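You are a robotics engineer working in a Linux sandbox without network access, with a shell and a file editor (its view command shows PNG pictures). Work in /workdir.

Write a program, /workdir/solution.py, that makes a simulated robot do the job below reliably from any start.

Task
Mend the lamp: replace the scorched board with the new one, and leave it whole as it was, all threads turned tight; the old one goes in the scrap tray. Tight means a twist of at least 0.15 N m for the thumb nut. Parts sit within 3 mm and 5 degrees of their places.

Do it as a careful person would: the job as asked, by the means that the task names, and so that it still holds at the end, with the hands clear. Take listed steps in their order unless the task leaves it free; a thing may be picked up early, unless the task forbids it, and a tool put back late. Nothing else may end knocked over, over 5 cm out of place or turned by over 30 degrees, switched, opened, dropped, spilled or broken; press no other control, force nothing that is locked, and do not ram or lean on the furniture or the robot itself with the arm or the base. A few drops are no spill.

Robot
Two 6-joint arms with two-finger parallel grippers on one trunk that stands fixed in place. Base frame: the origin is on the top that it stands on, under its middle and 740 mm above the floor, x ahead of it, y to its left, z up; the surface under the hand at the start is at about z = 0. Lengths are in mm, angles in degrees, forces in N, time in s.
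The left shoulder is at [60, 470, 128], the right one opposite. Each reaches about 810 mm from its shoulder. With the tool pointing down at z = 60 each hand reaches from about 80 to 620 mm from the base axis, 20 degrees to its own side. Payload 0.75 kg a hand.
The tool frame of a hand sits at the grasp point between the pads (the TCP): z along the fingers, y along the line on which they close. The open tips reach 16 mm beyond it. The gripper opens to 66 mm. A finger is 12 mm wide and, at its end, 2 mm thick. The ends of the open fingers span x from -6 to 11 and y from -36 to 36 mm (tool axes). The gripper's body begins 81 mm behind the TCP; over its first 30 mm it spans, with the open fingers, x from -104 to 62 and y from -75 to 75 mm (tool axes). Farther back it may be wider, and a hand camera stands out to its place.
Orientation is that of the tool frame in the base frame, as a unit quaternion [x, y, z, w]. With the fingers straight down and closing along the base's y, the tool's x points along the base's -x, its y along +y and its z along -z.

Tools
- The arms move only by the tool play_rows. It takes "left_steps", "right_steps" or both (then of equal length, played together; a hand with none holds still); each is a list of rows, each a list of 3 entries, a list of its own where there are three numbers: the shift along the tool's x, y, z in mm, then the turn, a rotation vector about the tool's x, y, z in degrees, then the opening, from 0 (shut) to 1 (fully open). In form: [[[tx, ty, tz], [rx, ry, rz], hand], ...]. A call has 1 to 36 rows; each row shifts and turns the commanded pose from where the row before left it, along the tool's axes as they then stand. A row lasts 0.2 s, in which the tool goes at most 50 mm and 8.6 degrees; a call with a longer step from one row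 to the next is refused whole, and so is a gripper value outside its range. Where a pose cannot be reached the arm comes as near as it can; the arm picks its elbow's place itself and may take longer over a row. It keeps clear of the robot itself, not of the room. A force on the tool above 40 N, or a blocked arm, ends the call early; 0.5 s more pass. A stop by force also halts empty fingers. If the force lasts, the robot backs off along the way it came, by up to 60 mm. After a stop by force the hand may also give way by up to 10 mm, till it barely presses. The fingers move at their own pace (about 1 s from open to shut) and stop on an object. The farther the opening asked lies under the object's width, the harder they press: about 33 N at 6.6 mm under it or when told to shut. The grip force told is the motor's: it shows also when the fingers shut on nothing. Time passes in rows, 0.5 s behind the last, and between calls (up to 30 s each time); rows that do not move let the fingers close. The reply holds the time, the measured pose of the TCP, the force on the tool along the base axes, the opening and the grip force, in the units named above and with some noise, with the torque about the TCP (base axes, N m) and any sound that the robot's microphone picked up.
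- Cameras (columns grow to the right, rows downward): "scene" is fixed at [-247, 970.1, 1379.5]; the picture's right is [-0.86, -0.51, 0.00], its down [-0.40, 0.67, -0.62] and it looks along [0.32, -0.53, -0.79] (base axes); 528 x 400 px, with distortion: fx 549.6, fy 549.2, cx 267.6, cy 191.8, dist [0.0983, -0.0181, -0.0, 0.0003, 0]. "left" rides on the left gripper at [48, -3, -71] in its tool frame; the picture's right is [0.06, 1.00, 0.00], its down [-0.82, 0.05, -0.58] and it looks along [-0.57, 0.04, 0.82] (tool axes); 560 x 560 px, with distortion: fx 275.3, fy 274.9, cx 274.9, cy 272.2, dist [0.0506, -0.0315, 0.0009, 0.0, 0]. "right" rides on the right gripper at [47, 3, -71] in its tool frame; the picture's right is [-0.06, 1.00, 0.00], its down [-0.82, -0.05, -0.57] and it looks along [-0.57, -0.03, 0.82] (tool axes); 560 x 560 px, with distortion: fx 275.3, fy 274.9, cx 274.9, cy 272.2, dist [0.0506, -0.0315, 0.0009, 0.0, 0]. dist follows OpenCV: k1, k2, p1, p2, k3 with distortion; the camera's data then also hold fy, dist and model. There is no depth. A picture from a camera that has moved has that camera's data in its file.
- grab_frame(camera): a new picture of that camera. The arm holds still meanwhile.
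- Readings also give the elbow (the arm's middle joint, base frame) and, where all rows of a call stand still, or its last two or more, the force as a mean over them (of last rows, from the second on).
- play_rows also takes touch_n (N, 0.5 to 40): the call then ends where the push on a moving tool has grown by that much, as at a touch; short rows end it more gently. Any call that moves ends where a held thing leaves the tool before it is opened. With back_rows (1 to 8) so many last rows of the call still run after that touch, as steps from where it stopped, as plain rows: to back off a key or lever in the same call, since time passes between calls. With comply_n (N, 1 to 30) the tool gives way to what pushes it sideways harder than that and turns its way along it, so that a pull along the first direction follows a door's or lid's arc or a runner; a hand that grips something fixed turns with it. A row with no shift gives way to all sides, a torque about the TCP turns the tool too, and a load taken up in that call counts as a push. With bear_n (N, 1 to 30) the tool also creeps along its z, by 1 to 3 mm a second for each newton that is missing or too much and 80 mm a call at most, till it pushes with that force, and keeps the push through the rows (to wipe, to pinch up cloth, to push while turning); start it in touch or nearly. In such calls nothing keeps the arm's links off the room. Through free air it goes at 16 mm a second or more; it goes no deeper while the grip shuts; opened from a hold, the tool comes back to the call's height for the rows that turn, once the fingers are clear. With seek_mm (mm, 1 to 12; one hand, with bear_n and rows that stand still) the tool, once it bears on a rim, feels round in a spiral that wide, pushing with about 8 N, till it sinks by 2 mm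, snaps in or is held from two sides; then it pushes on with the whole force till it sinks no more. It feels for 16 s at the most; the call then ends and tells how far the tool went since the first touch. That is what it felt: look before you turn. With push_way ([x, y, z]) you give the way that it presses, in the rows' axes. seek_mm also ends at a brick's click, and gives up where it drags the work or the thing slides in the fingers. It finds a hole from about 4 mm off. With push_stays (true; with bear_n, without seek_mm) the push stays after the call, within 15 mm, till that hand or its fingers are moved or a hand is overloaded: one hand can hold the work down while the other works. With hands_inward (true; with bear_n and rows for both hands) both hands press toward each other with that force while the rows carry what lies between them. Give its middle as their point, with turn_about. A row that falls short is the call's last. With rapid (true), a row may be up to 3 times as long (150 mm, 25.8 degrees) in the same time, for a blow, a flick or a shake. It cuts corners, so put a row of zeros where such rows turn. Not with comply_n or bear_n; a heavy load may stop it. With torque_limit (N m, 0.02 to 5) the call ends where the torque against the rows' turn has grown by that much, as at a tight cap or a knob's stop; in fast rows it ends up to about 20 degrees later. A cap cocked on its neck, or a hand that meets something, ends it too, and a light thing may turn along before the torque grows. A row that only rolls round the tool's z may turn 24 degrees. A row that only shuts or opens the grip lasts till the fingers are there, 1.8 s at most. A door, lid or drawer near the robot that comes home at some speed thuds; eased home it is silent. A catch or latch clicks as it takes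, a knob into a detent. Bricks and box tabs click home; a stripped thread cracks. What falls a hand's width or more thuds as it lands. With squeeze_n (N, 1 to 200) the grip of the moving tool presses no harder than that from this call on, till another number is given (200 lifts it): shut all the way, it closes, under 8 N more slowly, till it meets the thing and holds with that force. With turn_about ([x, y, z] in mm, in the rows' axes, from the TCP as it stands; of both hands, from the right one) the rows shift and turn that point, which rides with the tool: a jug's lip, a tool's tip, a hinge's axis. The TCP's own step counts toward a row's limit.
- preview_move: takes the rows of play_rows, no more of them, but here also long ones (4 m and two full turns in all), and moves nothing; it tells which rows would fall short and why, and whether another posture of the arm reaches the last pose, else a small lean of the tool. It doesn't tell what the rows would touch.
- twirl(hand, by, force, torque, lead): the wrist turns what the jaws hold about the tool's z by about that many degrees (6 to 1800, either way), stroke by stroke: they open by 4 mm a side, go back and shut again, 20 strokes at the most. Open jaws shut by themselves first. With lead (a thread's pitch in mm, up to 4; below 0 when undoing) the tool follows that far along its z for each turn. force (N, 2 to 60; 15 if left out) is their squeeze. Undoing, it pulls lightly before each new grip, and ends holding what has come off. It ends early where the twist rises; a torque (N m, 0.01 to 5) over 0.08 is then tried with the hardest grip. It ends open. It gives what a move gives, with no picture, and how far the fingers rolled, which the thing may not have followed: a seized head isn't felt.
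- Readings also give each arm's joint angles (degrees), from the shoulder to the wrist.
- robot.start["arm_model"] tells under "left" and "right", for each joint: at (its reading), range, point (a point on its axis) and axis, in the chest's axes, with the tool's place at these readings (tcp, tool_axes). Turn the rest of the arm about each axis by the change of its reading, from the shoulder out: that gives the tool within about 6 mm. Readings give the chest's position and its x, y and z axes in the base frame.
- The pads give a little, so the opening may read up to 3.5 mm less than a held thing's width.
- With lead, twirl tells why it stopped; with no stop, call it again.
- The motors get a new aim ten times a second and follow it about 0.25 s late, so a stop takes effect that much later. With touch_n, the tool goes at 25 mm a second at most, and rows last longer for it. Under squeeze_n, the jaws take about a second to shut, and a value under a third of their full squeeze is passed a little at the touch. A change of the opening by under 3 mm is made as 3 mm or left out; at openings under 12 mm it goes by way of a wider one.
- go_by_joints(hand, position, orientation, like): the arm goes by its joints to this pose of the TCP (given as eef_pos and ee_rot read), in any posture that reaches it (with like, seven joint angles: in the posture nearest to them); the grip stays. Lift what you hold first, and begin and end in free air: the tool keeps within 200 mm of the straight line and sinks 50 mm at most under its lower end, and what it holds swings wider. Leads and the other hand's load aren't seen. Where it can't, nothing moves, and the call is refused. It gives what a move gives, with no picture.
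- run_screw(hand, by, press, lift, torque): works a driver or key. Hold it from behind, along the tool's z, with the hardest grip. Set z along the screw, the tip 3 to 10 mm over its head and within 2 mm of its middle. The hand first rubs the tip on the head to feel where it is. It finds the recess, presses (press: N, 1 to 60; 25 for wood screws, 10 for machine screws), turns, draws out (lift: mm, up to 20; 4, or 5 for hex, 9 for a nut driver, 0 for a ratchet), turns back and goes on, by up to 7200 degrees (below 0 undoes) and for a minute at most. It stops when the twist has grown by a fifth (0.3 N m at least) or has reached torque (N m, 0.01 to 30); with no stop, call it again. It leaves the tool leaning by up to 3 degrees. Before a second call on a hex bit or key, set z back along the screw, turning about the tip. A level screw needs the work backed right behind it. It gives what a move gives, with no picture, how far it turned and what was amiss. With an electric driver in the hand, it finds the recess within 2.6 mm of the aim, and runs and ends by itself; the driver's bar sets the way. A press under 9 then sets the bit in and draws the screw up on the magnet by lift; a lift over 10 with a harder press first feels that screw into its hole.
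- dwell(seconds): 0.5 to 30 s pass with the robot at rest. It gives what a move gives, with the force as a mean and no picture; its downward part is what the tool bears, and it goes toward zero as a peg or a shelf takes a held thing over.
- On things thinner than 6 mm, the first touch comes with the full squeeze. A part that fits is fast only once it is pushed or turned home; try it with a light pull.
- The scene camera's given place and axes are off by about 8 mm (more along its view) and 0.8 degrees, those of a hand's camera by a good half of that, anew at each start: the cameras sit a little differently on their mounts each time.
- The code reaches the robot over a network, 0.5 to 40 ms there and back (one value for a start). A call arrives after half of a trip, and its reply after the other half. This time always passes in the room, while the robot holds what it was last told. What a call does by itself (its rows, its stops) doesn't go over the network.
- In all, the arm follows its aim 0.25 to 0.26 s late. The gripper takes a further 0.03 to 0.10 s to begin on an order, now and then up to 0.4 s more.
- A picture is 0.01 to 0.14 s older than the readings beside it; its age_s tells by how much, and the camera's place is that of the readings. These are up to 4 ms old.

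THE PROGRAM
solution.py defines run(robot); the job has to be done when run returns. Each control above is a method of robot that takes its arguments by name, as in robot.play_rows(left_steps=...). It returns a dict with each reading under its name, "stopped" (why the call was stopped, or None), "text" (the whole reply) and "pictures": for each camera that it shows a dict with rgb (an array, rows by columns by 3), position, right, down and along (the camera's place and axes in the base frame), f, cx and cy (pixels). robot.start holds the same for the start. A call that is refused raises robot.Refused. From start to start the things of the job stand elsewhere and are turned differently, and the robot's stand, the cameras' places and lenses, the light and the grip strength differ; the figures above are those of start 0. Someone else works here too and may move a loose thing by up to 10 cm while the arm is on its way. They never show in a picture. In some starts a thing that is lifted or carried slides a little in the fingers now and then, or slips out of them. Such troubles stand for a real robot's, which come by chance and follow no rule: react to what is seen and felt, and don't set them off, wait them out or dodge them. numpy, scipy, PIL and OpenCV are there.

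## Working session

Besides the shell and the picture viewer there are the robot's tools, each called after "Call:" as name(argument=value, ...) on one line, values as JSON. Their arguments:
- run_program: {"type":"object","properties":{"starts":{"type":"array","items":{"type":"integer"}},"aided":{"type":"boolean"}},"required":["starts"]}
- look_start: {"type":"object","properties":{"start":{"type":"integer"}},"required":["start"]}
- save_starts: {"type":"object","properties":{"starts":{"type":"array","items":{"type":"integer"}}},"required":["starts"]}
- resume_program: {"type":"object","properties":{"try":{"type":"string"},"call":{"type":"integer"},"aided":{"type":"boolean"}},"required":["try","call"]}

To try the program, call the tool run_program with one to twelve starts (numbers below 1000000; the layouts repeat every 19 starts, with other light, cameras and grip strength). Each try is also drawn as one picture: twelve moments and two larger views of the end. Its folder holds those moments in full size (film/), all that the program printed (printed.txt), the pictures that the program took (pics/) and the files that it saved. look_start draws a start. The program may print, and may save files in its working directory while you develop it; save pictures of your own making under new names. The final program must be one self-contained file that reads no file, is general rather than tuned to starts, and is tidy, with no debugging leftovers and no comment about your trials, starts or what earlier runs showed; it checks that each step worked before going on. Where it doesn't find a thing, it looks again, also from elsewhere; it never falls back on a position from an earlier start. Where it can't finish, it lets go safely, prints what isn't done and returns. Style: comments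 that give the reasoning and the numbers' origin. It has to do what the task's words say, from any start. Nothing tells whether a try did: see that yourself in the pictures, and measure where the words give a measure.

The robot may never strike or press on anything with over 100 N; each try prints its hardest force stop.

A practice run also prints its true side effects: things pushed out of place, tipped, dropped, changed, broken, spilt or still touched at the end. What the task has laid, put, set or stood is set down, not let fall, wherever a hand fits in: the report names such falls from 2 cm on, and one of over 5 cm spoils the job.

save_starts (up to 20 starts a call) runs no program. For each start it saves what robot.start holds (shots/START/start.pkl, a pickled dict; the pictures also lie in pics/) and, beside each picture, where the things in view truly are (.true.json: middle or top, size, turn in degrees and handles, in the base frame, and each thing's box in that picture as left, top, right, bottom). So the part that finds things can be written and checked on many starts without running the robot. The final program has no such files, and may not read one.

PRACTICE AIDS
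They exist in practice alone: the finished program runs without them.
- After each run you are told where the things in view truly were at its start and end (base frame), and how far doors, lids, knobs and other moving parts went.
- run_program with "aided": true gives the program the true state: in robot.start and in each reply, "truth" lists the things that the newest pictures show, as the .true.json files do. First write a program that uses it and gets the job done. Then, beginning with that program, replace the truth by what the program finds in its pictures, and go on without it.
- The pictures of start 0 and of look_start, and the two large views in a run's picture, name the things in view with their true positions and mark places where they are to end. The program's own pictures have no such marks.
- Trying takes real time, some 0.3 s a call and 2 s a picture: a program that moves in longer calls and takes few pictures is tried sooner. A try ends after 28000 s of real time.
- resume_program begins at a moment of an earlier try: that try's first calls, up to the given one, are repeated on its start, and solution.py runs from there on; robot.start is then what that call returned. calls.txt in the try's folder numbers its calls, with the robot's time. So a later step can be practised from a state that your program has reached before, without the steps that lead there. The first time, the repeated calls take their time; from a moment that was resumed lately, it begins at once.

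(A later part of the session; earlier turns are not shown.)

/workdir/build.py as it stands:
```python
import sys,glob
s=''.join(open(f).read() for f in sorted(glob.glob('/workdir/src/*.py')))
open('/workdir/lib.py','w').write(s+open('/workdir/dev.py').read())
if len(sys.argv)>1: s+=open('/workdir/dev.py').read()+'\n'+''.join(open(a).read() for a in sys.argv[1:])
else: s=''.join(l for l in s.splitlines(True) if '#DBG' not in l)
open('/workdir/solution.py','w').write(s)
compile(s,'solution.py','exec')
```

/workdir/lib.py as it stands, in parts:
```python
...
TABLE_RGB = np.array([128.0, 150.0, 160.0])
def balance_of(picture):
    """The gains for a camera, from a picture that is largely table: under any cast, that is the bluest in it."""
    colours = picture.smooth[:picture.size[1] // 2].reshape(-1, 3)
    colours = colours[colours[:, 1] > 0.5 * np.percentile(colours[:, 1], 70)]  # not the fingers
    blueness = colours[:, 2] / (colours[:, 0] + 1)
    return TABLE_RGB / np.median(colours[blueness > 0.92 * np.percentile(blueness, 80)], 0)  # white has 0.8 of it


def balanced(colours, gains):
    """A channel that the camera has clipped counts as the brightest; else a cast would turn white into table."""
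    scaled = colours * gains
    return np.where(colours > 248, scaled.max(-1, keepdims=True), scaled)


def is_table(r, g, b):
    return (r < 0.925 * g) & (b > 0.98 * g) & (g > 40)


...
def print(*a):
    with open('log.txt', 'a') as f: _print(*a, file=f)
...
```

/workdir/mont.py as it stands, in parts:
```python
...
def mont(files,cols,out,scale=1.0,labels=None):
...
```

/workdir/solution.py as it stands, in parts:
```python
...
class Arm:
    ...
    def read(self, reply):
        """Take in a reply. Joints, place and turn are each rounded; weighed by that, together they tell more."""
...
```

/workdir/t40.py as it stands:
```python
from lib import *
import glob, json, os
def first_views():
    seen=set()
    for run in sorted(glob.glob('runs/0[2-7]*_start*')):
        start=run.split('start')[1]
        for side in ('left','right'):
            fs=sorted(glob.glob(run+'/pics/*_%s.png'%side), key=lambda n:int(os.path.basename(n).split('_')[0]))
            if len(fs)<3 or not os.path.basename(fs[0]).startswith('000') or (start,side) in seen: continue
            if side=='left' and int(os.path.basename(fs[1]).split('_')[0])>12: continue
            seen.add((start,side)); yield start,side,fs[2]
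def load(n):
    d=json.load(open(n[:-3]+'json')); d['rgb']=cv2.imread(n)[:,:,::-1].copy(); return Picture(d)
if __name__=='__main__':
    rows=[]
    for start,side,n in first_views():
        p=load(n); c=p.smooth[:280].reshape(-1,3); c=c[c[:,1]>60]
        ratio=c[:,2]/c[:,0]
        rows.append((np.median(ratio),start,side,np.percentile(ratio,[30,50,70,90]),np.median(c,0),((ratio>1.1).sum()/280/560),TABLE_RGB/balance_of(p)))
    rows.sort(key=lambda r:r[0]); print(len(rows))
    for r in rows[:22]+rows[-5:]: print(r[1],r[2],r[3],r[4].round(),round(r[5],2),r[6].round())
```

Call:
save_starts(starts=[5100,5101,5102,5103,5104,5105,5106,5107,5108,5109,5110,5111,5112,5113,5114,5115,5116,5117,5118,5119])

```text
shots/5100: start.pkl, pics/000_scene.true.json, pics/000_right.true.json, pics/000_left.true.json
shots/5101: start.pkl, pics/000_scene.true.json, pics/000_right.true.json, pics/000_left.true.json
shots/5102: start.pkl, pics/000_scene.true.json, pics/000_right.true.json, pics/000_left.true.json
shots/5103: start.pkl, pics/000_scene.true.json, pics/000_right.true.json, pics/000_left.true.json
shots/5104: start.pkl, pics/000_scene.true.json, pics/000_right.true.json, pics/000_left.true.json
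shots/5105: start.pkl, pics/000_scene.true.json, pics/000_right.true.json, pics/000_left.true.json
shots/5106: start.pkl, pics/000_scene.true.json, pics/000_right.true.json, pics/000_left.true.json
shots/5107: start.pkl, pics/000_scene.true.json, pics/000_right.true.json, pics/000_left.true.json
shots/5108: start.pkl, pics/000_scene.true.json, pics/000_right.true.json, pics/000_left.true.json
shots/5109: start.pkl, pics/000_scene.true.json, pics/000_right.true.json, pics/000_left.true.json
shots/5110: start.pkl, pics/000_scene.true.json, pics/000_right.true.json, pics/000_left.true.json
shots/5111: start.pkl, pics/000_scene.true.json, pics/000_right.true.json, pics/000_left.true.json
shots/5112: start.pkl, pics/000_scene.true.json, pics/000_right.true.json, pics/000_left.true.json
shots/5113: start.pkl, pics/000_scene.true.json, pics/000_right.true.json, pics/000_left.true.json
shots/5114: start.pkl, pics/000_scene.true.json, pics/000_right.true.json, pics/000_left.true.json
shots/5115: start.pkl, pics/000_scene.true.json, pics/000_right.true.json, pics/000_left.true.json
shots/5116: start.pkl, pics/000_scene.true.json, pics/000_right.true.json, pics/000_left.true.json
shots/5117: start.pkl, pics/000_scene.true.json, pics/000_right.true.json, pics/000_left.true.json
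shots/5118: start.pkl, pics/000_scene.true.json, pics/000_right.true.json, pics/000_left.true.json
shots/5119: start.pkl, pics/000_scene.true.json, pics/000_right.true.json, pics/000_left.true.json
```

```bash
cd /workdir && cat > t43.py <<'E'
from t40 import *
def stats(n):
    p=load(n); bal=balance_of(p); t=TABLE_RGB/bal
    g=p.rgb.astype(np.float32).mean(2); m=cv2.erode(is_table(*np.moveaxis(balanced(p.smooth,bal),-1,0)).astype(np.uint8),np.ones((9,9)))>0
    noise=np.std((g-cv2.GaussianBlur(g,(0,0),2))[m])
    a=np.hypot(*np.gradient(g)); b=np.hypot(*np.gradient(cv2.GaussianBlur(g,(0,0),2))); e=b>np.percentile(b,99)
    return dict(bright=t[1],br=t[2]/t[0],gm=t[1]/np.sqrt(t[0]*t[2]),noise=noise,sharp=np.percentile(a[e],90)/np.percentile(b[e],90),f=p.focal[0],k1=p.dist[0])
tried={}
for run in sorted(glob.glob('runs/0[2-7]*_start*')):
    s=run.split('start')[1]
    for side in ('left','right'):
        n=run+'/pics/000_%s.png'%side
        if os.path.exists(n) and (s,side) not in tried: tried[s,side]=stats(n)
new={(d.split('/')[1],side):stats(d+'/pics/000_%s.png'%side) for d in sorted(glob.glob('shots/5???')) for side in ('left','right')}
print(len(tried),len(new))
for k in ('bright','br','gm','noise','sharp','f','k1'):
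    a=sorted(tried,key=lambda s:tried[s][k]); b=sorted(new,key=lambda s:new[s][k])
    f=lambda d,l:' '.join('%s%s:%.3g'%(s[0],s[1][0],d[s][k]) for s in l)
    print(k,'TRIED',f(tried,a[:3]),'|',f(tried,a[-3:])); print('     NEW',f(new,b[:4]),'|',f(new,b[-4:]))
E
python3 t43.py
```

```text
276 240
bright TRIED 243l:107 237r:109 241r:112 | 284r:194 5l:197 303l:211
     NEW 5003r:101 5027l:109 5032r:113 5031r:116 | 5097l:194 5040r:197 5021l:204 5059r:220
br TRIED 310l:0.94 315r:1.03 199l:1.09 | 212r:1.4 249r:1.4 304l:1.45
     NEW 5008r:0.955 5037r:1.1 5036l:1.12 5003r:1.13 | 5061l:1.46 5055l:1.48 5044l:1.51 5052l:1.51
gm TRIED 310l:0.997 204l:1.02 4r:1.03 | 302l:1.08 13r:1.08 311l:1.11
     NEW 5008r:1.01 5020l:1.03 5033r:1.03 5003r:1.03 | 5105l:1.08 5099r:1.08 5052l:1.09 5051r:1.09
noise TRIED 5r:0.587 202r:0.72 225r:0.726 | 224l:2.57 240l:2.6 12l:2.76
     NEW 5049r:0.661 5103r:0.674 5014l:0.69 5067l:0.722 | 5040r:2.77 5015r:2.77 5002r:2.84 5096l:2.98
sharp TRIED 214l:1.82 9r:1.83 319r:1.84 | 301l:3.2 257l:3.23 279l:3.24
     NEW 5103l:1.84 5072l:1.85 5049r:1.87 5071r:1.87 | 5064l:3.18 5043l:3.19 5088l:3.32 5000l:3.32
f TRIED 1l:275 1r:275 10l:275 | 320r:275 321l:275 321r:275
     NEW 5000l:275 5000r:275 5001l:275 5001r:275 | 5118l:275 5118r:275 5119l:275 5119r:275
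k1 TRIED 1l:0.0506 1r:0.0506 10l:0.0506 | 320r:0.0506 321l:0.0506 321r:0.0506
     NEW 5000l:0.0506 5000r:0.0506 5001l:0.0506 5001r:0.0506 | 5118l:0.0506 5118r:0.0506 5119l:0.0506 5119r:0.0506
```

```bash
cd /workdir; python3 build.py full.py
```

```text
(no output)
```

Call:
run_program(starts=[5059,5021,5008,5052,5003,5096,5103], aided=true)

```text
start 5059: the program ran to its end; ended at 825 s after 621 calls; force stops 0; side effects: none; picture: runs/082_start5059/film.png
truly, at the start (base frame, mm): lamp case middle [372.0, 190.0, 33.0], turned -97.0 degrees; new board middle [78.0, 339.0, 6.0], turned -169.0 degrees; lamp reflector middle [372.0, 190.0, 41.0], turned -97.0 degrees; lamp lens middle [372.0, 190.0, 57.0], turned -97.0 degrees; thumb nut middle [384.0, 292.0, 63.0], turned -97.0 degrees; thumb nut middle [360.0, 87.0, 63.0], turned -97.0 degrees; scrap tray top [182.0, 116.0, 4.0], turned 99.0 degrees; scrap tray middle [182.0, 116.0, 14.0], turned 99.0 degrees
truly, at the end (base frame, mm): lamp case middle [362.0, 193.0, 33.0], turned -98.0 degrees; lamp reflector middle [363.0, 193.0, 41.0], turned -98.0 degrees; lamp lens middle [363.0, 193.0, 57.0], turned -98.0 degrees; thumb nut middle [377.0, 295.0, 63.0], turned 147.0 degrees; thumb nut middle [347.0, 91.0, 63.0], turned 160.0 degrees; scorched board middle [182.0, 117.0, 10.0], turned -81.0 degrees; scrap tray top [182.0, 116.0, 4.0], turned 99.0 degrees; scrap tray middle [182.0, 116.0, 14.0], turned 99.0 degrees

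start 5021: the program ran to its end; ended at 783 s after 573 calls; force stops 0; side effects: none; picture: runs/082_start5021/film.png
truly, at the start (base frame, mm): lamp case middle [372.0, 190.0, 33.0], turned -97.0 degrees; new board middle [78.0, 339.0, 6.0], turned -169.0 degrees; lamp reflector middle [372.0, 190.0, 41.0], turned -97.0 degrees; lamp lens middle [372.0, 190.0, 57.0], turned -97.0 degrees; thumb nut middle [384.0, 292.0, 63.0], turned -97.0 degrees; thumb nut middle [360.0, 87.0, 63.0], turned -97.0 degrees; scrap tray top [182.0, 116.0, 4.0], turned 99.0 degrees; scrap tray middle [182.0, 116.0, 14.0], turned 99.0 degrees; leaflet middle [568.0, 37.0, 133.0], turned -92.0 degrees
truly, at the end (base frame, mm): lamp case middle [365.0, 191.0, 33.0], turned -98.0 degrees; lamp reflector middle [366.0, 191.0, 41.0], turned -98.0 degrees; lamp lens middle [366.0, 191.0, 57.0], turned -98.0 degrees; thumb nut middle [380.0, 293.0, 63.0], turned 117.0 degrees; thumb nut middle [351.0, 90.0, 63.0], turned 148.0 degrees; scorched board middle [181.0, 116.0, 10.0], turned -81.0 degrees; scrap tray top [182.0, 116.0, 4.0], turned 99.0 degrees; scrap tray middle [182.0, 116.0, 14.0], turned 99.0 degrees

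start 5008: the program ran to its end; ended at 867 s after 644 calls; force stops 0; side effects: none; picture: runs/082_start5008/film.png
truly, at the start (base frame, mm): lamp case middle [263.0, 96.0, 33.0], turned -77.0 degrees; new board middle [302.0, 404.0, 6.0], turned 119.0 degrees; lamp reflector middle [263.0, 96.0, 41.0], turned -77.0 degrees; lamp lens middle [263.0, 96.0, 57.0], turned -77.0 degrees; thumb nut middle [240.0, 197.0, 63.0], turned -77.0 degrees; thumb nut middle [285.0, -4.0, 63.0], turned -77.0 degrees; scrap tray top [257.0, -199.0, 4.0], turned -116.0 degrees; scrap tray middle [257.0, -199.0, 14.0], turned -116.0 degrees; leaflet middle [634.0, 209.0, 133.0], turned -101.0 degrees
truly, at the end (base frame, mm): lamp case middle [253.0, 97.0, 33.0], turned -80.0 degrees; lamp reflector middle [253.0, 97.0, 41.0], turned -80.0 degrees; lamp lens middle [252.0, 97.0, 57.0], turned -80.0 degrees; thumb nut middle [235.0, 199.0, 63.0], turned 141.0 degrees; thumb nut middle [270.0, -4.0, 63.0], turned 123.0 degrees; scorched board middle [257.0, -200.0, 10.0], turned -116.0 degrees; scrap tray top [257.0, -199.0, 4.0], turned -116.0 degrees; scrap tray middle [257.0, -199.0, 14.0], turned -116.0 degrees

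start 5052: the program ran to its end; ended at 910 s after 692 calls; force stops 0; side effects: none; picture: runs/082_start5052/film.png
truly, at the start (base frame, mm): lamp case middle [301.0, 63.0, 33.0], turned -84.0 degrees; new board middle [215.0, 341.0, 6.0], turned 103.0 degrees; lamp reflector middle [301.0, 63.0, 41.0], turned -84.0 degrees; lamp lens middle [301.0, 63.0, 57.0], turned -84.0 degrees; thumb nut middle [290.0, 166.0, 63.0], turned -84.0 degrees; thumb nut middle [311.0, -39.0, 63.0], turned -84.0 degrees; scrap tray top [282.0, -221.0, 4.0], turned -111.0 degrees; scrap tray middle [282.0, -221.0, 14.0], turned -111.0 degrees; leaflet middle [551.0, 177.0, 133.0], turned -88.0 degrees
truly, at the end (base frame, mm): lamp case middle [301.0, 60.0, 33.0], turned -84.0 degrees; lamp reflector middle [302.0, 60.0, 41.0], turned -84.0 degrees; lamp lens middle [302.0, 60.0, 57.0], turned -84.0 degrees; thumb nut middle [291.0, 163.0, 63.0], turned 161.0 degrees; thumb nut middle [311.0, -42.0, 63.0], turned 156.0 degrees; scorched board middle [277.0, -220.0, 10.0], turned -111.0 degrees; scrap tray top [277.0, -219.0, 4.0], turned -111.0 degrees; scrap tray middle [277.0, -219.0, 14.0], turned -111.0 degrees; leaflet middle [551.0, 177.0, 133.0], turned -88.0 degrees

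start 5003: the program ran to its end; ended at 971 s after 708 calls; force stops 0; side effects: none; picture: runs/082_start5003/film.png
truly, at the start (base frame, mm): lamp case middle [416.0, 74.0, 33.0], turned -95.0 degrees; new board middle [174.0, 229.0, 6.0], turned 160.0 degrees; lamp reflector middle [416.0, 74.0, 41.0], turned -95.0 degrees; lamp lens middle [416.0, 74.0, 57.0], turned -95.0 degrees; thumb nut middle [424.0, 176.0, 63.0], turned -95.0 degrees; thumb nut middle [408.0, -29.0, 63.0], turned -95.0 degrees; scrap tray top [218.0, -213.0, 4.0], turned 63.0 degrees; scrap tray middle [218.0, -213.0, 14.0], turned 63.0 degrees; leaflet middle [669.0, -6.0, 133.0], turned -86.0 degrees
truly, at the end (base frame, mm): lamp case middle [420.0, 74.0, 33.0], turned -94.0 degrees; lamp reflector middle [420.0, 75.0, 41.0], turned -94.0 degrees; lamp lens middle [420.0, 75.0, 57.0], turned -94.0 degrees; thumb nut middle [428.0, 177.0, 63.0], turned 123.0 degrees; thumb nut middle [413.0, -28.0, 63.0], turned 123.0 degrees; scorched board middle [218.0, -212.0, 10.0], turned -117.0 degrees; scrap tray top [218.0, -213.0, 4.0], turned 63.0 degrees; scrap tray middle [218.0, -213.0, 14.0], turned 63.0 degrees

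start 5096: the program ran to its end; ended at 870 s after 663 calls; force stops 0; side effects: none; picture: runs/082_start5096/film.png
truly, at the start (base frame, mm): lamp case middle [337.0, 148.0, 33.0], turned -78.0 degrees; new board middle [204.0, 23.0, 6.0], turned 75.0 degrees; lamp reflector middle [337.0, 148.0, 41.0], turned -78.0 degrees; lamp lens middle [337.0, 148.0, 57.0], turned -78.0 degrees; thumb nut middle [316.0, 249.0, 63.0], turned -78.0 degrees; thumb nut middle [357.0, 47.0, 63.0], turned -78.0 degrees; scrap tray top [289.0, -267.0, 4.0], turned -82.0 degrees; leaflet middle [565.0, 26.0, 133.0], turned -94.0 degrees; scrap tray middle [289.0, -267.0, 14.0], turned -82.0 degrees
truly, at the end (base frame, mm): lamp case middle [325.0, 149.0, 33.0], turned -83.0 degrees; lamp reflector middle [326.0, 149.0, 41.0], turned -83.0 degrees; lamp lens middle [325.0, 149.0, 57.0], turned -83.0 degrees; thumb nut middle [313.0, 251.0, 63.0], turned 132.0 degrees; thumb nut middle [337.0, 47.0, 63.0], turned 131.0 degrees; scorched board middle [295.0, -266.0, 10.0], turned -82.0 degrees; scrap tray top [294.0, -266.0, 4.0], turned -82.0 degrees; scrap tray middle [294.0, -266.0, 14.0], turned -82.0 degrees

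start 5103: the program ran to its end; ended at 857 s after 637 calls; force stops 0; side effects: none; picture: runs/082_start5103/film.png
truly, at the start (base frame, mm): lamp case middle [263.0, 96.0, 33.0], turned -77.0 degrees; new board middle [302.0, 404.0, 6.0], turned 119.0 degrees; lamp reflector middle [263.0, 96.0, 41.0], turned -77.0 degrees; lamp lens middle [263.0, 96.0, 57.0], turned -77.0 degrees; thumb nut middle [240.0, 197.0, 63.0], turned -77.0 degrees; thumb nut middle [285.0, -4.0, 63.0], turned -77.0 degrees; scrap tray top [257.0, -199.0, 4.0], turned -116.0 degrees; scrap tray middle [257.0, -199.0, 14.0], turned -116.0 degrees; leaflet middle [634.0, 209.0, 133.0], turned -101.0 degrees
truly, at the end (base frame, mm): lamp case middle [259.0, 98.0, 33.0], turned -78.0 degrees; lamp reflector middle [259.0, 97.0, 41.0], turned -78.0 degrees; lamp lens middle [259.0, 98.0, 57.0], turned -78.0 degrees; thumb nut middle [237.0, 199.0, 63.0], turned 133.0 degrees; thumb nut middle [280.0, -3.0, 63.0], turned 129.0 degrees; scorched board middle [254.0, -195.0, 10.0], turned -117.0 degrees; scrap tray top [253.0, -197.0, 4.0], turned -116.0 degrees; scrap tray middle [253.0, -197.0, 14.0], turned -116.0 degrees
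```

```bash
cd /workdir; python3 build.py; grep -E "Could not|Not done|Traceback|mended" runs/076_*/log.txt | cut -c1-170
```

```text
grep: runs/076_*/log.txt: No such file or directory
```

```bash
cd /workdir; grep -E "Could not|Not done|Traceback|mended" runs/082_*/log.txt | cut -c1-170; python3 build.py; md5sum solution.py; cp solution.py old/solution_083.py; awk 'length>120' solution.py; grep -nE "open\(|pickle|truth|DBG|print\(" solution.py; python3 - <<'E'
import ast,re,collections
s=open('/workdir/solution.py').read(); t=ast.parse(s)
names=collections.Counter(re.findall(r'[A-Za-z_]\w*',s))
defs=[n.name for n in ast.walk(t) if isinstance(n,(ast.FunctionDef,ast.ClassDef))]+[n.id for n in ast.walk(t) if isinstance(n,ast.Name) and isinstance(n.ctx,ast.Store)]
print('unused:',sorted({d for d in defs if names[d]<2}))
E
sed -n 312,334p solution.py
```

```text
runs/082_start5003/log.txt:The lamp is mended.
runs/082_start5008/log.txt:The lamp is mended.
runs/082_start5021/log.txt:The lamp is mended.
runs/082_start5052/log.txt:Could not turn the second nut tight: the second nut does not go on.
runs/082_start5052/log.txt:The lamp is mended.
runs/082_start5059/log.txt:Could not fit the new board: the new board does not go on.
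runs/082_start5059/log.txt:The lamp is mended.
runs/082_start5096/log.txt:The lamp is mended.
runs/082_start5103/log.txt:The lamp is mended.
1295b9dcf0296549adb36da61168ba71  solution.py
1728:            print("Could not %s: %s." % (name, mishap))
1733:        print("Not done: " + "; ".join(name for name, _ in steps) + ".")
1735:        print("The lamp is mended.")
unused: ['__lt__']
    return balanced(picture.sample(pixels), picture.balance), known, points


# Each camera's brightness and cast are balanced so that the blue-grey table top reads as this.
TABLE_RGB = np.array([128.0, 150.0, 160.0])


def balance_of(picture):
    """The gains for a camera, from a picture that is largely table: under any cast, that is the bluest in it."""
    colours = picture.smooth[:picture.size[1] // 2].reshape(-1, 3)
    colours = colours[colours[:, 1] > 0.5 * np.percentile(colours[:, 1], 70)]  # not the fingers
    blueness = colours[:, 2] / (colours[:, 0] + 1)
    return TABLE_RGB / np.median(colours[blueness > 0.92 * np.percentile(blueness, 80)], 0)  # white has 0.8 of it


def balanced(colours, gains):
    """A channel that the camera has clipped counts as the brightest; else a cast would turn white into table."""
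    scaled = colours * gains
    return np.where(colours > 248, scaled.max(-1, keepdims=True), scaled)


def is_table(r, g, b):
    return (r < 0.925 * g) & (b > 0.98 * g) & (g > 40)
```

Call:
run_program(starts=[322,323,324,325,326,327,328,329,330,331,332,333])

```text
start 322: the program ran to its end; ended at 845 s after 619 calls; force stops 0; side effects: none; picture: runs/083_start322/film.png
truly, at the start (base frame, mm): lamp case middle [276.0, 182.0, 33.0], turned -93.0 degrees; new board middle [400.0, 254.0, 6.0], turned -71.0 degrees; lamp reflector middle [276.0, 182.0, 41.0], turned -93.0 degrees; lamp lens middle [276.0, 182.0, 57.0], turned -93.0 degrees; thumb nut middle [281.0, 284.0, 63.0], turned -93.0 degrees; thumb nut middle [272.0, 79.0, 63.0], turned -93.0 degrees; scrap tray top [288.0, -112.0, 4.0], turned -108.0 degrees; scrap tray middle [288.0, -112.0, 14.0], turned -108.0 degrees; leaflet middle [632.0, 59.0, 133.0], turned -88.0 degrees
truly, at the end (base frame, mm): lamp case middle [269.0, 184.0, 33.0], turned -93.0 degrees; lamp reflector middle [270.0, 183.0, 41.0], turned -93.0 degrees; lamp lens middle [270.0, 183.0, 57.0], turned -93.0 degrees; thumb nut middle [275.0, 286.0, 63.0], turned 134.0 degrees; thumb nut middle [264.0, 81.0, 63.0], turned 131.0 degrees; scorched board middle [288.0, -111.0, 10.0], turned -108.0 degrees; scrap tray middle [288.0, -112.0, 14.0], turned -108.0 degrees
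The lamp is mended.

start 323: the program ran to its end; ended at 908 s after 661 calls; force stops 0; side effects: none; picture: runs/083_start323/film.png
truly, at the start (base frame, mm): lamp case middle [359.0, 108.0, 33.0], turned -120.0 degrees; new board middle [205.0, 326.0, 6.0], turned 113.0 degrees; lamp reflector middle [359.0, 108.0, 41.0], turned -120.0 degrees; lamp lens middle [359.0, 108.0, 57.0], turned -120.0 degrees; thumb nut middle [411.0, 197.0, 63.0], turned -120.0 degrees; thumb nut middle [306.0, 19.0, 63.0], turned -120.0 degrees; scrap tray top [315.0, -210.0, 4.0], turned -109.0 degrees; scrap tray middle [315.0, -210.0, 14.0], turned -109.0 degrees; leaflet middle [613.0, 164.0, 133.0], turned -91.0 degrees
truly, at the end (base frame, mm): lamp case middle [352.0, 113.0, 33.0], turned -122.0 degrees; lamp reflector middle [352.0, 114.0, 41.0], turned -122.0 degrees; lamp lens middle [352.0, 112.0, 57.0], turned -122.0 degrees; thumb nut middle [406.0, 200.0, 63.0], turned 136.0 degrees; thumb nut middle [297.0, 25.0, 63.0], turned 116.0 degrees; scorched board middle [315.0, -211.0, 10.0], turned -109.0 degrees; scrap tray top [315.0, -210.0, 4.0], turned -109.0 degrees; scrap tray middle [315.0, -210.0, 14.0], turned -109.0 degrees
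Could not lay the scorched board in the scrap tray: stopped in row 9 (right hand): the held thing left the tool; the commanded pose is now the measured one.
The lamp is mended.

start 324: the program ran to its end; ended at 915 s after 686 calls; force stops 0; side effects: none; picture: runs/083_start324/film.png
truly, at the start (base frame, mm): lamp case middle [364.0, 79.0, 33.0], turned -80.0 degrees; new board middle [89.0, 235.0, 6.0], turned 179.0 degrees; lamp reflector middle [364.0, 79.0, 41.0], turned -80.0 degrees; lamp lens middle [364.0, 79.0, 57.0], turned -80.0 degrees; thumb nut middle [346.0, 181.0, 63.0], turned -80.0 degrees; thumb nut middle [381.0, -22.0, 63.0], turned -80.0 degrees; scrap tray top [335.0, -208.0, 4.0], turned -144.0 degrees; scrap tray middle [335.0, -208.0, 14.0], turned -144.0 degrees; leaflet middle [576.0, -14.0, 133.0], turned -89.0 degrees
truly, at the end (base frame, mm): lamp case middle [366.0, 78.0, 33.0], turned -80.0 degrees; lamp reflector middle [366.0, 78.0, 41.0], turned -80.0 degrees; lamp lens middle [366.0, 78.0, 57.0], turned -80.0 degrees; thumb nut middle [348.0, 180.0, 63.0], turned 163.0 degrees; thumb nut middle [384.0, -23.0, 63.0], turned 156.0 degrees; scorched board middle [334.0, -208.0, 10.0], turned -144.0 degrees; scrap tray top [335.0, -208.0, 4.0], turned -144.0 degrees; scrap tray middle [335.0, -208.0, 14.0], turned -144.0 degrees
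The lamp is mended.

start 325: the program ran to its end; ended at 917 s after 684 calls; force stops 0; side effects: none; picture: runs/083_start325/film.png
truly, at the start (base frame, mm): lamp case middle [428.0, 71.0, 33.0], turned -92.0 degrees; new board middle [265.0, 222.0, 6.0], turned -128.0 degrees; lamp reflector middle [428.0, 71.0, 41.0], turned -92.0 degrees; lamp lens middle [428.0, 71.0, 57.0], turned -92.0 degrees; thumb nut middle [432.0, 174.0, 63.0], turned -92.0 degrees; thumb nut middle [424.0, -32.0, 63.0], turned -92.0 degrees; scrap tray top [213.0, -181.0, 4.0], turned 77.0 degrees; scrap tray middle [213.0, -181.0, 14.0], turned 77.0 degrees; leaflet middle [651.0, -200.0, 133.0], turned -88.0 degrees
truly, at the end (base frame, mm): lamp case middle [430.0, 75.0, 33.0], turned -91.0 degrees; lamp reflector middle [431.0, 75.0, 41.0], turned -91.0 degrees; lamp lens middle [431.0, 75.0, 57.0], turned -91.0 degrees; thumb nut middle [433.0, 178.0, 63.0], turned 156.0 degrees; thumb nut middle [428.0, -28.0, 63.0], turned 140.0 degrees; scorched board middle [213.0, -181.0, 10.0], turned -104.0 degrees; scrap tray middle [212.0, -181.0, 14.0], turned 77.0 degrees
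The lamp is mended.

start 326: the program ran to its end; ended at 863 s after 638 calls; force stops 0; side effects: none; picture: runs/083_start326/film.png
truly, at the start (base frame, mm): lamp case middle [246.0, 160.0, 33.0], turned -164.0 degrees; new board middle [346.0, 307.0, 6.0], turned -42.0 degrees; lamp reflector middle [246.0, 160.0, 41.0], turned -164.0 degrees; lamp lens middle [246.0, 160.0, 57.0], turned -164.0 degrees; thumb nut middle [345.0, 188.0, 63.0], turned -164.0 degrees; thumb nut middle [148.0, 131.0, 63.0], turned -164.0 degrees; scrap tray top [289.0, -184.0, 4.0], turned -81.0 degrees; scrap tray middle [289.0, -184.0, 14.0], turned -81.0 degrees; leaflet middle [598.0, 179.0, 133.0], turned -100.0 degrees
truly, at the end (base frame, mm): lamp case middle [244.0, 166.0, 33.0], turned -164.0 degrees; lamp reflector middle [244.0, 166.0, 41.0], turned -163.0 degrees; lamp lens middle [244.0, 166.0, 57.0], turned -164.0 degrees; thumb nut middle [343.0, 195.0, 63.0], turned 60.0 degrees; thumb nut middle [145.0, 137.0, 63.0], turned 82.0 degrees; scorched board middle [285.0, -185.0, 10.0], turned -81.0 degrees; scrap tray top [284.0, -184.0, 4.0], turned -81.0 degrees; scrap tray middle [284.0, -184.0, 14.0], turned -81.0 degrees
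The lamp is mended.

start 327: the program ran to its end; ended at 882 s after 664 calls; force stops 0; side effects: none; picture: runs/083_start327/film.png
truly, at the start (base frame, mm): lamp case middle [337.0, 148.0, 33.0], turned -78.0 degrees; new board middle [204.0, 23.0, 6.0], turned 75.0 degrees; lamp reflector middle [337.0, 148.0, 41.0], turned -78.0 degrees; lamp lens middle [337.0, 148.0, 57.0], turned -78.0 degrees; thumb nut middle [316.0, 249.0, 63.0], turned -78.0 degrees; thumb nut middle [357.0, 47.0, 63.0], turned -78.0 degrees; scrap tray top [289.0, -267.0, 4.0], turned -82.0 degrees; leaflet middle [565.0, 26.0, 133.0], turned -94.0 degrees; scrap tray middle [289.0, -267.0, 14.0], turned -82.0 degrees
truly, at the end (base frame, mm): lamp case middle [333.0, 148.0, 33.0], turned -79.0 degrees; lamp reflector middle [333.0, 149.0, 41.0], turned -79.0 degrees; lamp lens middle [333.0, 148.0, 57.0], turned -79.0 degrees; thumb nut middle [313.0, 250.0, 63.0], turned 133.0 degrees; thumb nut middle [352.0, 47.0, 63.0], turned 156.0 degrees; scorched board middle [297.0, -267.0, 10.0], turned -82.0 degrees; scrap tray top [296.0, -265.0, 4.0], turned -82.0 degrees; scrap tray middle [296.0, -265.0, 14.0], turned -82.0 degrees
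The lamp is mended.

start 328: the program ran to its end; ended at 792 s after 573 calls; force stops 0; side effects: none; picture: runs/083_start328/film.png
truly, at the start (base frame, mm): lamp case middle [372.0, 190.0, 33.0], turned -97.0 degrees; new board middle [78.0, 339.0, 6.0], turned -169.0 degrees; lamp reflector middle [372.0, 190.0, 41.0], turned -97.0 degrees; lamp lens middle [372.0, 190.0, 57.0], turned -97.0 degrees; thumb nut middle [384.0, 292.0, 63.0], turned -97.0 degrees; thumb nut middle [360.0, 87.0, 63.0], turned -97.0 degrees; scrap tray top [182.0, 116.0, 4.0], turned 99.0 degrees; scrap tray middle [182.0, 116.0, 14.0], turned 99.0 degrees; leaflet middle [568.0, 38.0, 133.0], turned -92.0 degrees
truly, at the end (base frame, mm): lamp case middle [363.0, 193.0, 33.0], turned -99.0 degrees; lamp reflector middle [364.0, 193.0, 41.0], turned -99.0 degrees; lamp lens middle [364.0, 192.0, 57.0], turned -99.0 degrees; thumb nut middle [379.0, 294.0, 63.0], turned 126.0 degrees; thumb nut middle [346.0, 91.0, 63.0], turned 134.0 degrees; scorched board middle [180.0, 117.0, 10.0], turned -81.0 degrees; scrap tray top [182.0, 116.0, 4.0], turned 99.0 degrees; scrap tray middle [182.0, 116.0, 14.0], turned 99.0 degrees
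The lamp is mended.

start 329: the program ran to its end; ended at 936 s after 683 calls; force stops 0; side effects: none; picture: runs/083_start329/film.png
truly, at the start (base frame, mm): lamp case middle [416.0, 74.0, 33.0], turned -95.0 degrees; new board middle [174.0, 229.0, 6.0], turned 160.0 degrees; lamp reflector middle [416.0, 74.0, 41.0], turned -95.0 degrees; lamp lens middle [416.0, 74.0, 57.0], turned -95.0 degrees; thumb nut middle [424.0, 176.0, 63.0], turned -95.0 degrees; thumb nut middle [408.0, -29.0, 63.0], turned -95.0 degrees; scrap tray top [218.0, -213.0, 4.0], turned 63.0 degrees; scrap tray middle [218.0, -213.0, 14.0], turned 63.0 degrees; leaflet middle [669.0, -6.0, 133.0], turned -86.0 degrees
truly, at the end (base frame, mm): lamp case middle [417.0, 74.0, 33.0], turned -94.0 degrees; lamp reflector middle [416.0, 75.0, 41.0], turned -94.0 degrees; lamp lens middle [416.0, 75.0, 57.0], turned -94.0 degrees; thumb nut middle [424.0, 177.0, 63.0], turned 142.0 degrees; thumb nut middle [410.0, -28.0, 63.0], turned 137.0 degrees; scorched board middle [214.0, -211.0, 10.0], turned -118.0 degrees; scrap tray top [215.0, -211.0, 4.0], turned 63.0 degrees; scrap tray middle [215.0, -211.0, 14.0], turned 63.0 degrees
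The lamp is mended.

start 330: the program ran to its end; ended at 1028 s after 731 calls; force stops 0; side effects: none; picture: runs/083_start330/film.png
truly, at the start (base frame, mm): lamp case middle [430.0, -37.0, 33.0], turned -125.0 degrees; new board middle [252.0, 128.0, 6.0], turned 103.0 degrees; lamp reflector middle [430.0, -37.0, 41.0], turned -125.0 degrees; lamp lens middle [430.0, -37.0, 57.0], turned -125.0 degrees; thumb nut middle [489.0, 48.0, 63.0], turned -125.0 degrees; thumb nut middle [371.0, -121.0, 63.0], turned -125.0 degrees; scrap tray top [407.0, -322.0, 4.0], turned -58.0 degrees; scrap tray middle [407.0, -322.0, 14.0], turned -58.0 degrees; leaflet middle [670.0, -20.0, 133.0], turned -94.0 degrees
truly, at the end (base frame, mm): lamp case middle [432.0, -43.0, 33.0], turned -124.0 degrees; lamp reflector middle [433.0, -43.0, 41.0], turned -125.0 degrees; lamp lens middle [433.0, -43.0, 57.0], turned -124.0 degrees; thumb nut middle [491.0, 42.0, 63.0], turned 96.0 degrees; thumb nut middle [374.0, -128.0, 63.0], turned 94.0 degrees; scorched board middle [408.0, -323.0, 10.0], turned 121.0 degrees; scrap tray top [407.0, -322.0, 4.0], turned -58.0 degrees; scrap tray middle [407.0, -322.0, 14.0], turned -58.0 degrees
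The lamp is mended.

start 331: the program ran to its end; ended at 851 s after 634 calls; force stops 0; side effects: none; picture: runs/083_start331/film.png
truly, at the start (base frame, mm): lamp case middle [211.0, 46.0, 33.0], turned -109.0 degrees; new board middle [235.0, 281.0, 6.0], turned -27.0 degrees; lamp reflector middle [211.0, 46.0, 41.0], turned -109.0 degrees; lamp lens middle [211.0, 46.0, 57.0], turned -109.0 degrees; thumb nut middle [245.0, 143.0, 63.0], turned -109.0 degrees; thumb nut middle [176.0, -51.0, 63.0], turned -109.0 degrees; scrap tray top [327.0, -257.0, 4.0], turned -59.0 degrees; scrap tray middle [327.0, -257.0, 14.0], turned -59.0 degrees; leaflet middle [592.0, 41.0, 133.0], turned -101.0 degrees
truly, at the end (base frame, mm): lamp case middle [204.0, 51.0, 33.0], turned -113.0 degrees; lamp reflector middle [204.0, 52.0, 41.0], turned -113.0 degrees; lamp lens middle [204.0, 52.0, 57.0], turned -113.0 degrees; thumb nut middle [243.0, 146.0, 63.0], turned 122.0 degrees; thumb nut middle [164.0, -44.0, 63.0], turned 122.0 degrees; scorched board middle [328.0, -257.0, 10.0], turned -59.0 degrees; scrap tray top [328.0, -257.0, 4.0], turned -59.0 degrees; scrap tray middle [328.0, -257.0, 14.0], turned -59.0 degrees
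The lamp is mended.

start 332: the program ran to its end; ended at 950 s after 709 calls; force stops 0; side effects: none; picture: runs/083_start332/film.png
truly, at the start (base frame, mm): lamp case middle [333.0, 29.0, 33.0], turned -156.0 degrees; new board middle [221.0, 384.0, 6.0], turned -88.0 degrees; lamp reflector middle [333.0, 29.0, 41.0], turned -156.0 degrees; lamp lens middle [333.0, 29.0, 57.0], turned -156.0 degrees; thumb nut middle [427.0, 71.0, 63.0], turned -156.0 degrees; thumb nut middle [239.0, -13.0, 63.0], turned -156.0 degrees; scrap tray top [174.0, -203.0, 4.0], turned -56.0 degrees; scrap tray middle [174.0, -203.0, 14.0], turned -56.0 degrees; leaflet middle [625.0, 181.0, 133.0], turned -89.0 degrees
truly, at the end (base frame, mm): lamp case middle [330.0, 36.0, 33.0], turned -157.0 degrees; lamp reflector middle [330.0, 35.0, 41.0], turned -157.0 degrees; lamp lens middle [330.0, 35.0, 57.0], turned -157.0 degrees; thumb nut middle [424.0, 76.0, 63.0], turned 94.0 degrees; thumb nut middle [235.0, -5.0, 63.0], turned 104.0 degrees; scorched board middle [169.0, -206.0, 10.0], turned -56.0 degrees; scrap tray top [169.0, -206.0, 4.0], turned -56.0 degrees; scrap tray middle [169.0, -206.0, 14.0], turned -56.0 degrees
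Could not turn the first nut tight: the first nut does not go on.
The lamp is mended.

start 333: the program ran to its end; ended at 900 s after 658 calls; force stops 0; side effects: none; picture: runs/083_start333/film.png
truly, at the start (base frame, mm): lamp case middle [242.0, 99.0, 33.0], turned -107.0 degrees; new board middle [403.0, 206.0, 6.0], turned -120.0 degrees; lamp reflector middle [242.0, 99.0, 41.0], turned -107.0 degrees; lamp lens middle [242.0, 99.0, 57.0], turned -107.0 degrees; thumb nut middle [272.0, 198.0, 63.0], turned -107.0 degrees; thumb nut middle [212.0, 1.0, 63.0], turned -107.0 degrees; scrap tray top [243.0, -224.0, 4.0], turned -124.0 degrees; scrap tray middle [243.0, -224.0, 14.0], turned -124.0 degrees; leaflet middle [608.0, 11.0, 133.0], turned -101.0 degrees
truly, at the end (base frame, mm): lamp case middle [238.0, 102.0, 33.0], turned -108.0 degrees; lamp reflector middle [238.0, 102.0, 41.0], turned -108.0 degrees; lamp lens middle [238.0, 101.0, 57.0], turned -108.0 degrees; thumb nut middle [269.0, 200.0, 63.0], turned 92.0 degrees; thumb nut middle [206.0, 4.0, 63.0], turned 119.0 degrees; scorched board middle [243.0, -225.0, 10.0], turned -124.0 degrees; scrap tray top [243.0, -224.0, 4.0], turned -124.0 degrees; scrap tray middle [243.0, -224.0, 14.0], turned -124.0 degrees
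The lamp is mended.
```

```bash
cd /workdir; md5sum solution.py
```

```text
1295b9dcf0296549adb36da61168ba71  solution.py
```

Call:
run_program(starts=[334,335,336,337,338,339,340])

```text
start 334: the program ran to its end; ended at 847 s after 625 calls; force stops 0; side effects: none; picture: runs/084_start334/film.png
truly, at the start (base frame, mm): lamp case middle [263.0, 96.0, 33.0], turned -77.0 degrees; new board middle [302.0, 404.0, 6.0], turned 119.0 degrees; lamp reflector middle [263.0, 96.0, 41.0], turned -77.0 degrees; lamp lens middle [263.0, 96.0, 57.0], turned -77.0 degrees; thumb nut middle [240.0, 197.0, 63.0], turned -77.0 degrees; thumb nut middle [285.0, -4.0, 63.0], turned -77.0 degrees; scrap tray top [257.0, -199.0, 4.0], turned -116.0 degrees; scrap tray middle [257.0, -199.0, 14.0], turned -116.0 degrees; leaflet middle [634.0, 210.0, 133.0], turned -101.0 degrees
truly, at the end (base frame, mm): lamp case middle [257.0, 97.0, 33.0], turned -79.0 degrees; lamp reflector middle [256.0, 98.0, 41.0], turned -79.0 degrees; lamp lens middle [256.0, 98.0, 57.0], turned -79.0 degrees; thumb nut middle [238.0, 198.0, 63.0], turned 149.0 degrees; thumb nut middle [276.0, -4.0, 63.0], turned 167.0 degrees; scorched board middle [255.0, -197.0, 10.0], turned -116.0 degrees; scrap tray top [254.0, -197.0, 4.0], turned -116.0 degrees; scrap tray middle [254.0, -197.0, 14.0], turned -116.0 degrees
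The lamp is mended.

start 335: the program ran to its end; ended at 873 s after 645 calls; force stops 0; side effects: none; picture: runs/084_start335/film.png
truly, at the start (base frame, mm): lamp case middle [339.0, 129.0, 33.0], turned -112.0 degrees; new board middle [223.0, 398.0, 6.0], turned 123.0 degrees; lamp reflector middle [339.0, 129.0, 41.0], turned -112.0 degrees; lamp lens middle [339.0, 129.0, 57.0], turned -112.0 degrees; thumb nut middle [378.0, 224.0, 63.0], turned -112.0 degrees; thumb nut middle [300.0, 33.0, 63.0], turned -112.0 degrees; scrap tray top [245.0, -191.0, 4.0], turned -82.0 degrees; scrap tray middle [245.0, -191.0, 14.0], turned -82.0 degrees; leaflet middle [571.0, 111.0, 133.0], turned -84.0 degrees
truly, at the end (base frame, mm): lamp case middle [331.0, 133.0, 33.0], turned -113.0 degrees; lamp reflector middle [332.0, 132.0, 41.0], turned -113.0 degrees; lamp lens middle [332.0, 133.0, 57.0], turned -113.0 degrees; thumb nut middle [372.0, 228.0, 63.0], turned 136.0 degrees; thumb nut middle [291.0, 38.0, 63.0], turned 134.0 degrees; scorched board middle [244.0, -192.0, 10.0], turned -82.0 degrees; scrap tray top [245.0, -191.0, 4.0], turned -82.0 degrees; scrap tray middle [245.0, -191.0, 14.0], turned -82.0 degrees
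The lamp is mended.

start 336: the program ran to its end; ended at 941 s after 686 calls; force stops 0; side effects: none; picture: runs/084_start336/film.png
truly, at the start (base frame, mm): lamp case middle [311.0, 41.0, 33.0], turned -68.0 degrees; new board middle [298.0, 317.0, 6.0], turned -124.0 degrees; lamp reflector middle [311.0, 41.0, 41.0], turned -68.0 degrees; lamp lens middle [311.0, 41.0, 57.0], turned -68.0 degrees; thumb nut middle [272.0, 137.0, 63.0], turned -68.0 degrees; thumb nut middle [349.0, -54.0, 63.0], turned -68.0 degrees; scrap tray top [235.0, -251.0, 4.0], turned -128.0 degrees; scrap tray middle [235.0, -251.0, 14.0], turned -128.0 degrees; leaflet middle [620.0, -18.0, 133.0], turned -73.0 degrees
truly, at the end (base frame, mm): lamp case middle [309.0, 44.0, 33.0], turned -69.0 degrees; lamp reflector middle [308.0, 44.0, 41.0], turned -69.0 degrees; lamp lens middle [308.0, 44.0, 57.0], turned -69.0 degrees; thumb nut middle [272.0, 140.0, 63.0], turned 168.0 degrees; thumb nut middle [346.0, -52.0, 63.0], turned 139.0 degrees; scorched board middle [232.0, -246.0, 10.0], turned -128.0 degrees; scrap tray top [232.0, -247.0, 4.0], turned -128.0 degrees; scrap tray middle [232.0, -247.0, 14.0], turned -128.0 degrees
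The lamp is mended.

start 337: the program ran to its end; ended at 850 s after 622 calls; force stops 0; side effects: none; picture: runs/084_start337/film.png
truly, at the start (base frame, mm): lamp case middle [188.0, 87.0, 33.0], turned -93.0 degrees; new board middle [302.0, 322.0, 6.0], turned 145.0 degrees; lamp reflector middle [188.0, 87.0, 41.0], turned -93.0 degrees; lamp lens middle [188.0, 87.0, 57.0], turned -93.0 degrees; thumb nut middle [193.0, 189.0, 63.0], turned -93.0 degrees; thumb nut middle [183.0, -16.0, 63.0], turned -93.0 degrees; scrap tray top [211.0, -201.0, 4.0], turned -70.0 degrees; leaflet middle [504.0, 151.0, 133.0], turned -90.0 degrees; scrap tray middle [211.0, -201.0, 14.0], turned -70.0 degrees
truly, at the end (base frame, mm): lamp case middle [173.0, 92.0, 33.0], turned -96.0 degrees; lamp reflector middle [174.0, 92.0, 41.0], turned -96.0 degrees; lamp lens middle [174.0, 92.0, 57.0], turned -96.0 degrees; thumb nut middle [185.0, 194.0, 63.0], turned 160.0 degrees; thumb nut middle [162.0, -10.0, 63.0], turned 111.0 degrees; scorched board middle [204.0, -205.0, 10.0], turned -71.0 degrees; scrap tray top [205.0, -204.0, 4.0], turned -70.0 degrees; scrap tray middle [205.0, -204.0, 14.0], turned -70.0 degrees; leaflet middle [504.0, 151.0, 133.0], turned -90.0 degrees
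The lamp is mended.

start 338: the program ran to its end; ended at 846 s after 616 calls; force stops 0; side effects: none; picture: runs/084_start338/film.png
truly, at the start (base frame, mm): lamp case middle [310.0, 136.0, 33.0], turned -119.0 degrees; new board middle [294.0, 376.0, 6.0], turned 120.0 degrees; lamp reflector middle [310.0, 136.0, 41.0], turned -119.0 degrees; lamp lens middle [310.0, 136.0, 57.0], turned -119.0 degrees; thumb nut middle [359.0, 226.0, 63.0], turned -119.0 degrees; thumb nut middle [260.0, 45.0, 63.0], turned -119.0 degrees; scrap tray top [250.0, -208.0, 4.0], turned -110.0 degrees; scrap tray middle [250.0, -208.0, 14.0], turned -110.0 degrees; leaflet middle [583.0, 94.0, 133.0], turned -77.0 degrees
truly, at the end (base frame, mm): lamp case middle [304.0, 140.0, 33.0], turned -119.0 degrees; lamp reflector middle [304.0, 141.0, 41.0], turned -119.0 degrees; lamp lens middle [305.0, 140.0, 57.0], turned -119.0 degrees; thumb nut middle [354.0, 230.0, 63.0], turned 126.0 degrees; thumb nut middle [253.0, 50.0, 63.0], turned 97.0 degrees; scorched board middle [251.0, -209.0, 10.0], turned -109.0 degrees; scrap tray top [250.0, -208.0, 4.0], turned -110.0 degrees; scrap tray middle [250.0, -208.0, 14.0], turned -110.0 degrees
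The lamp is mended.

start 339: the program ran to its end; ended at 838 s after 624 calls; force stops 0; side effects: none; picture: runs/084_start339/film.png
truly, at the start (base frame, mm): lamp case middle [245.0, 94.0, 33.0], turned -86.0 degrees; new board middle [273.0, 347.0, 6.0], turned 63.0 degrees; lamp reflector middle [245.0, 94.0, 41.0], turned -86.0 degrees; lamp lens middle [245.0, 94.0, 57.0], turned -86.0 degrees; thumb nut middle [238.0, 197.0, 63.0], turned -86.0 degrees; thumb nut middle [252.0, -9.0, 63.0], turned -86.0 degrees; scrap tray top [252.0, -185.0, 4.0], turned -27.0 degrees; scrap tray middle [252.0, -185.0, 14.0], turned -27.0 degrees; leaflet middle [599.0, 27.0, 133.0], turned -95.0 degrees
truly, at the end (base frame, mm): lamp case middle [238.0, 97.0, 33.0], turned -89.0 degrees; lamp reflector middle [238.0, 97.0, 41.0], turned -89.0 degrees; lamp lens middle [238.0, 96.0, 57.0], turned -89.0 degrees; thumb nut middle [235.0, 199.0, 63.0], turned 137.0 degrees; thumb nut middle [241.0, -6.0, 63.0], turned 158.0 degrees; scorched board middle [252.0, -184.0, 10.0], turned 153.0 degrees; scrap tray top [252.0, -185.0, 4.0], turned -27.0 degrees; scrap tray middle [252.0, -185.0, 14.0], turned -27.0 degrees
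The lamp is mended.

start 340: the program ran to its end; ended at 916 s after 681 calls; force stops 0; side effects: none; picture: runs/084_start340/film.png
truly, at the start (base frame, mm): lamp case middle [301.0, 63.0, 33.0], turned -84.0 degrees; new board middle [215.0, 341.0, 6.0], turned 103.0 degrees; lamp reflector middle [301.0, 63.0, 41.0], turned -84.0 degrees; lamp lens middle [301.0, 63.0, 57.0], turned -84.0 degrees; thumb nut middle [290.0, 166.0, 63.0], turned -84.0 degrees; thumb nut middle [311.0, -39.0, 63.0], turned -84.0 degrees; scrap tray top [282.0, -221.0, 4.0], turned -111.0 degrees; leaflet middle [551.0, 177.0, 133.0], turned -88.0 degrees; scrap tray middle [282.0, -221.0, 14.0], turned -111.0 degrees
truly, at the end (base frame, mm): lamp case middle [300.0, 62.0, 33.0], turned -85.0 degrees; lamp reflector middle [300.0, 63.0, 41.0], turned -85.0 degrees; lamp lens middle [300.0, 62.0, 57.0], turned -85.0 degrees; thumb nut middle [290.0, 165.0, 63.0], turned 167.0 degrees; thumb nut middle [309.0, -40.0, 63.0], turned 148.0 degrees; scorched board middle [282.0, -220.0, 10.0], turned -112.0 degrees; scrap tray top [282.0, -221.0, 4.0], turned -111.0 degrees; scrap tray middle [282.0, -221.0, 14.0], turned -111.0 degrees; leaflet middle [551.0, 177.0, 133.0], turned -88.0 degrees
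The lamp is mended.
```

```bash
cd /workdir; md5sum solution.py runs/08[34]_*/solution.py | cut -c1-32 | sort | uniq -c; grep -H -v "is mended" runs/08[34]_*/printed.txt | cut -c1-170; python3 - <<'E'
import glob,cv2,mont
runs=sorted(glob.glob('/workdir/runs/08[34]_start*'))
ims=[cv2.imread(r+'/film.png')[600:1000,56:584] for r in runs]
fs=[sorted(glob.glob(r+'/film/*.png'))[-1] for r in runs]
mont.mont([cv2.resize(cv2.imread(f),(528,400)) for f in fs],5,'/workdir/v/a.png',0.6,[r[-3:] for r in runs])
E
```

```text
     20 1295b9dcf0296549adb36da61168ba71
runs/083_start323/printed.txt:Could not lay the scorched board in the scrap tray: stopped in row 9 (right hand): the held thing left the tool; the commanded pose is now t
runs/083_start332/printed.txt:Could not turn the first nut tight: the first nut does not go on.
```

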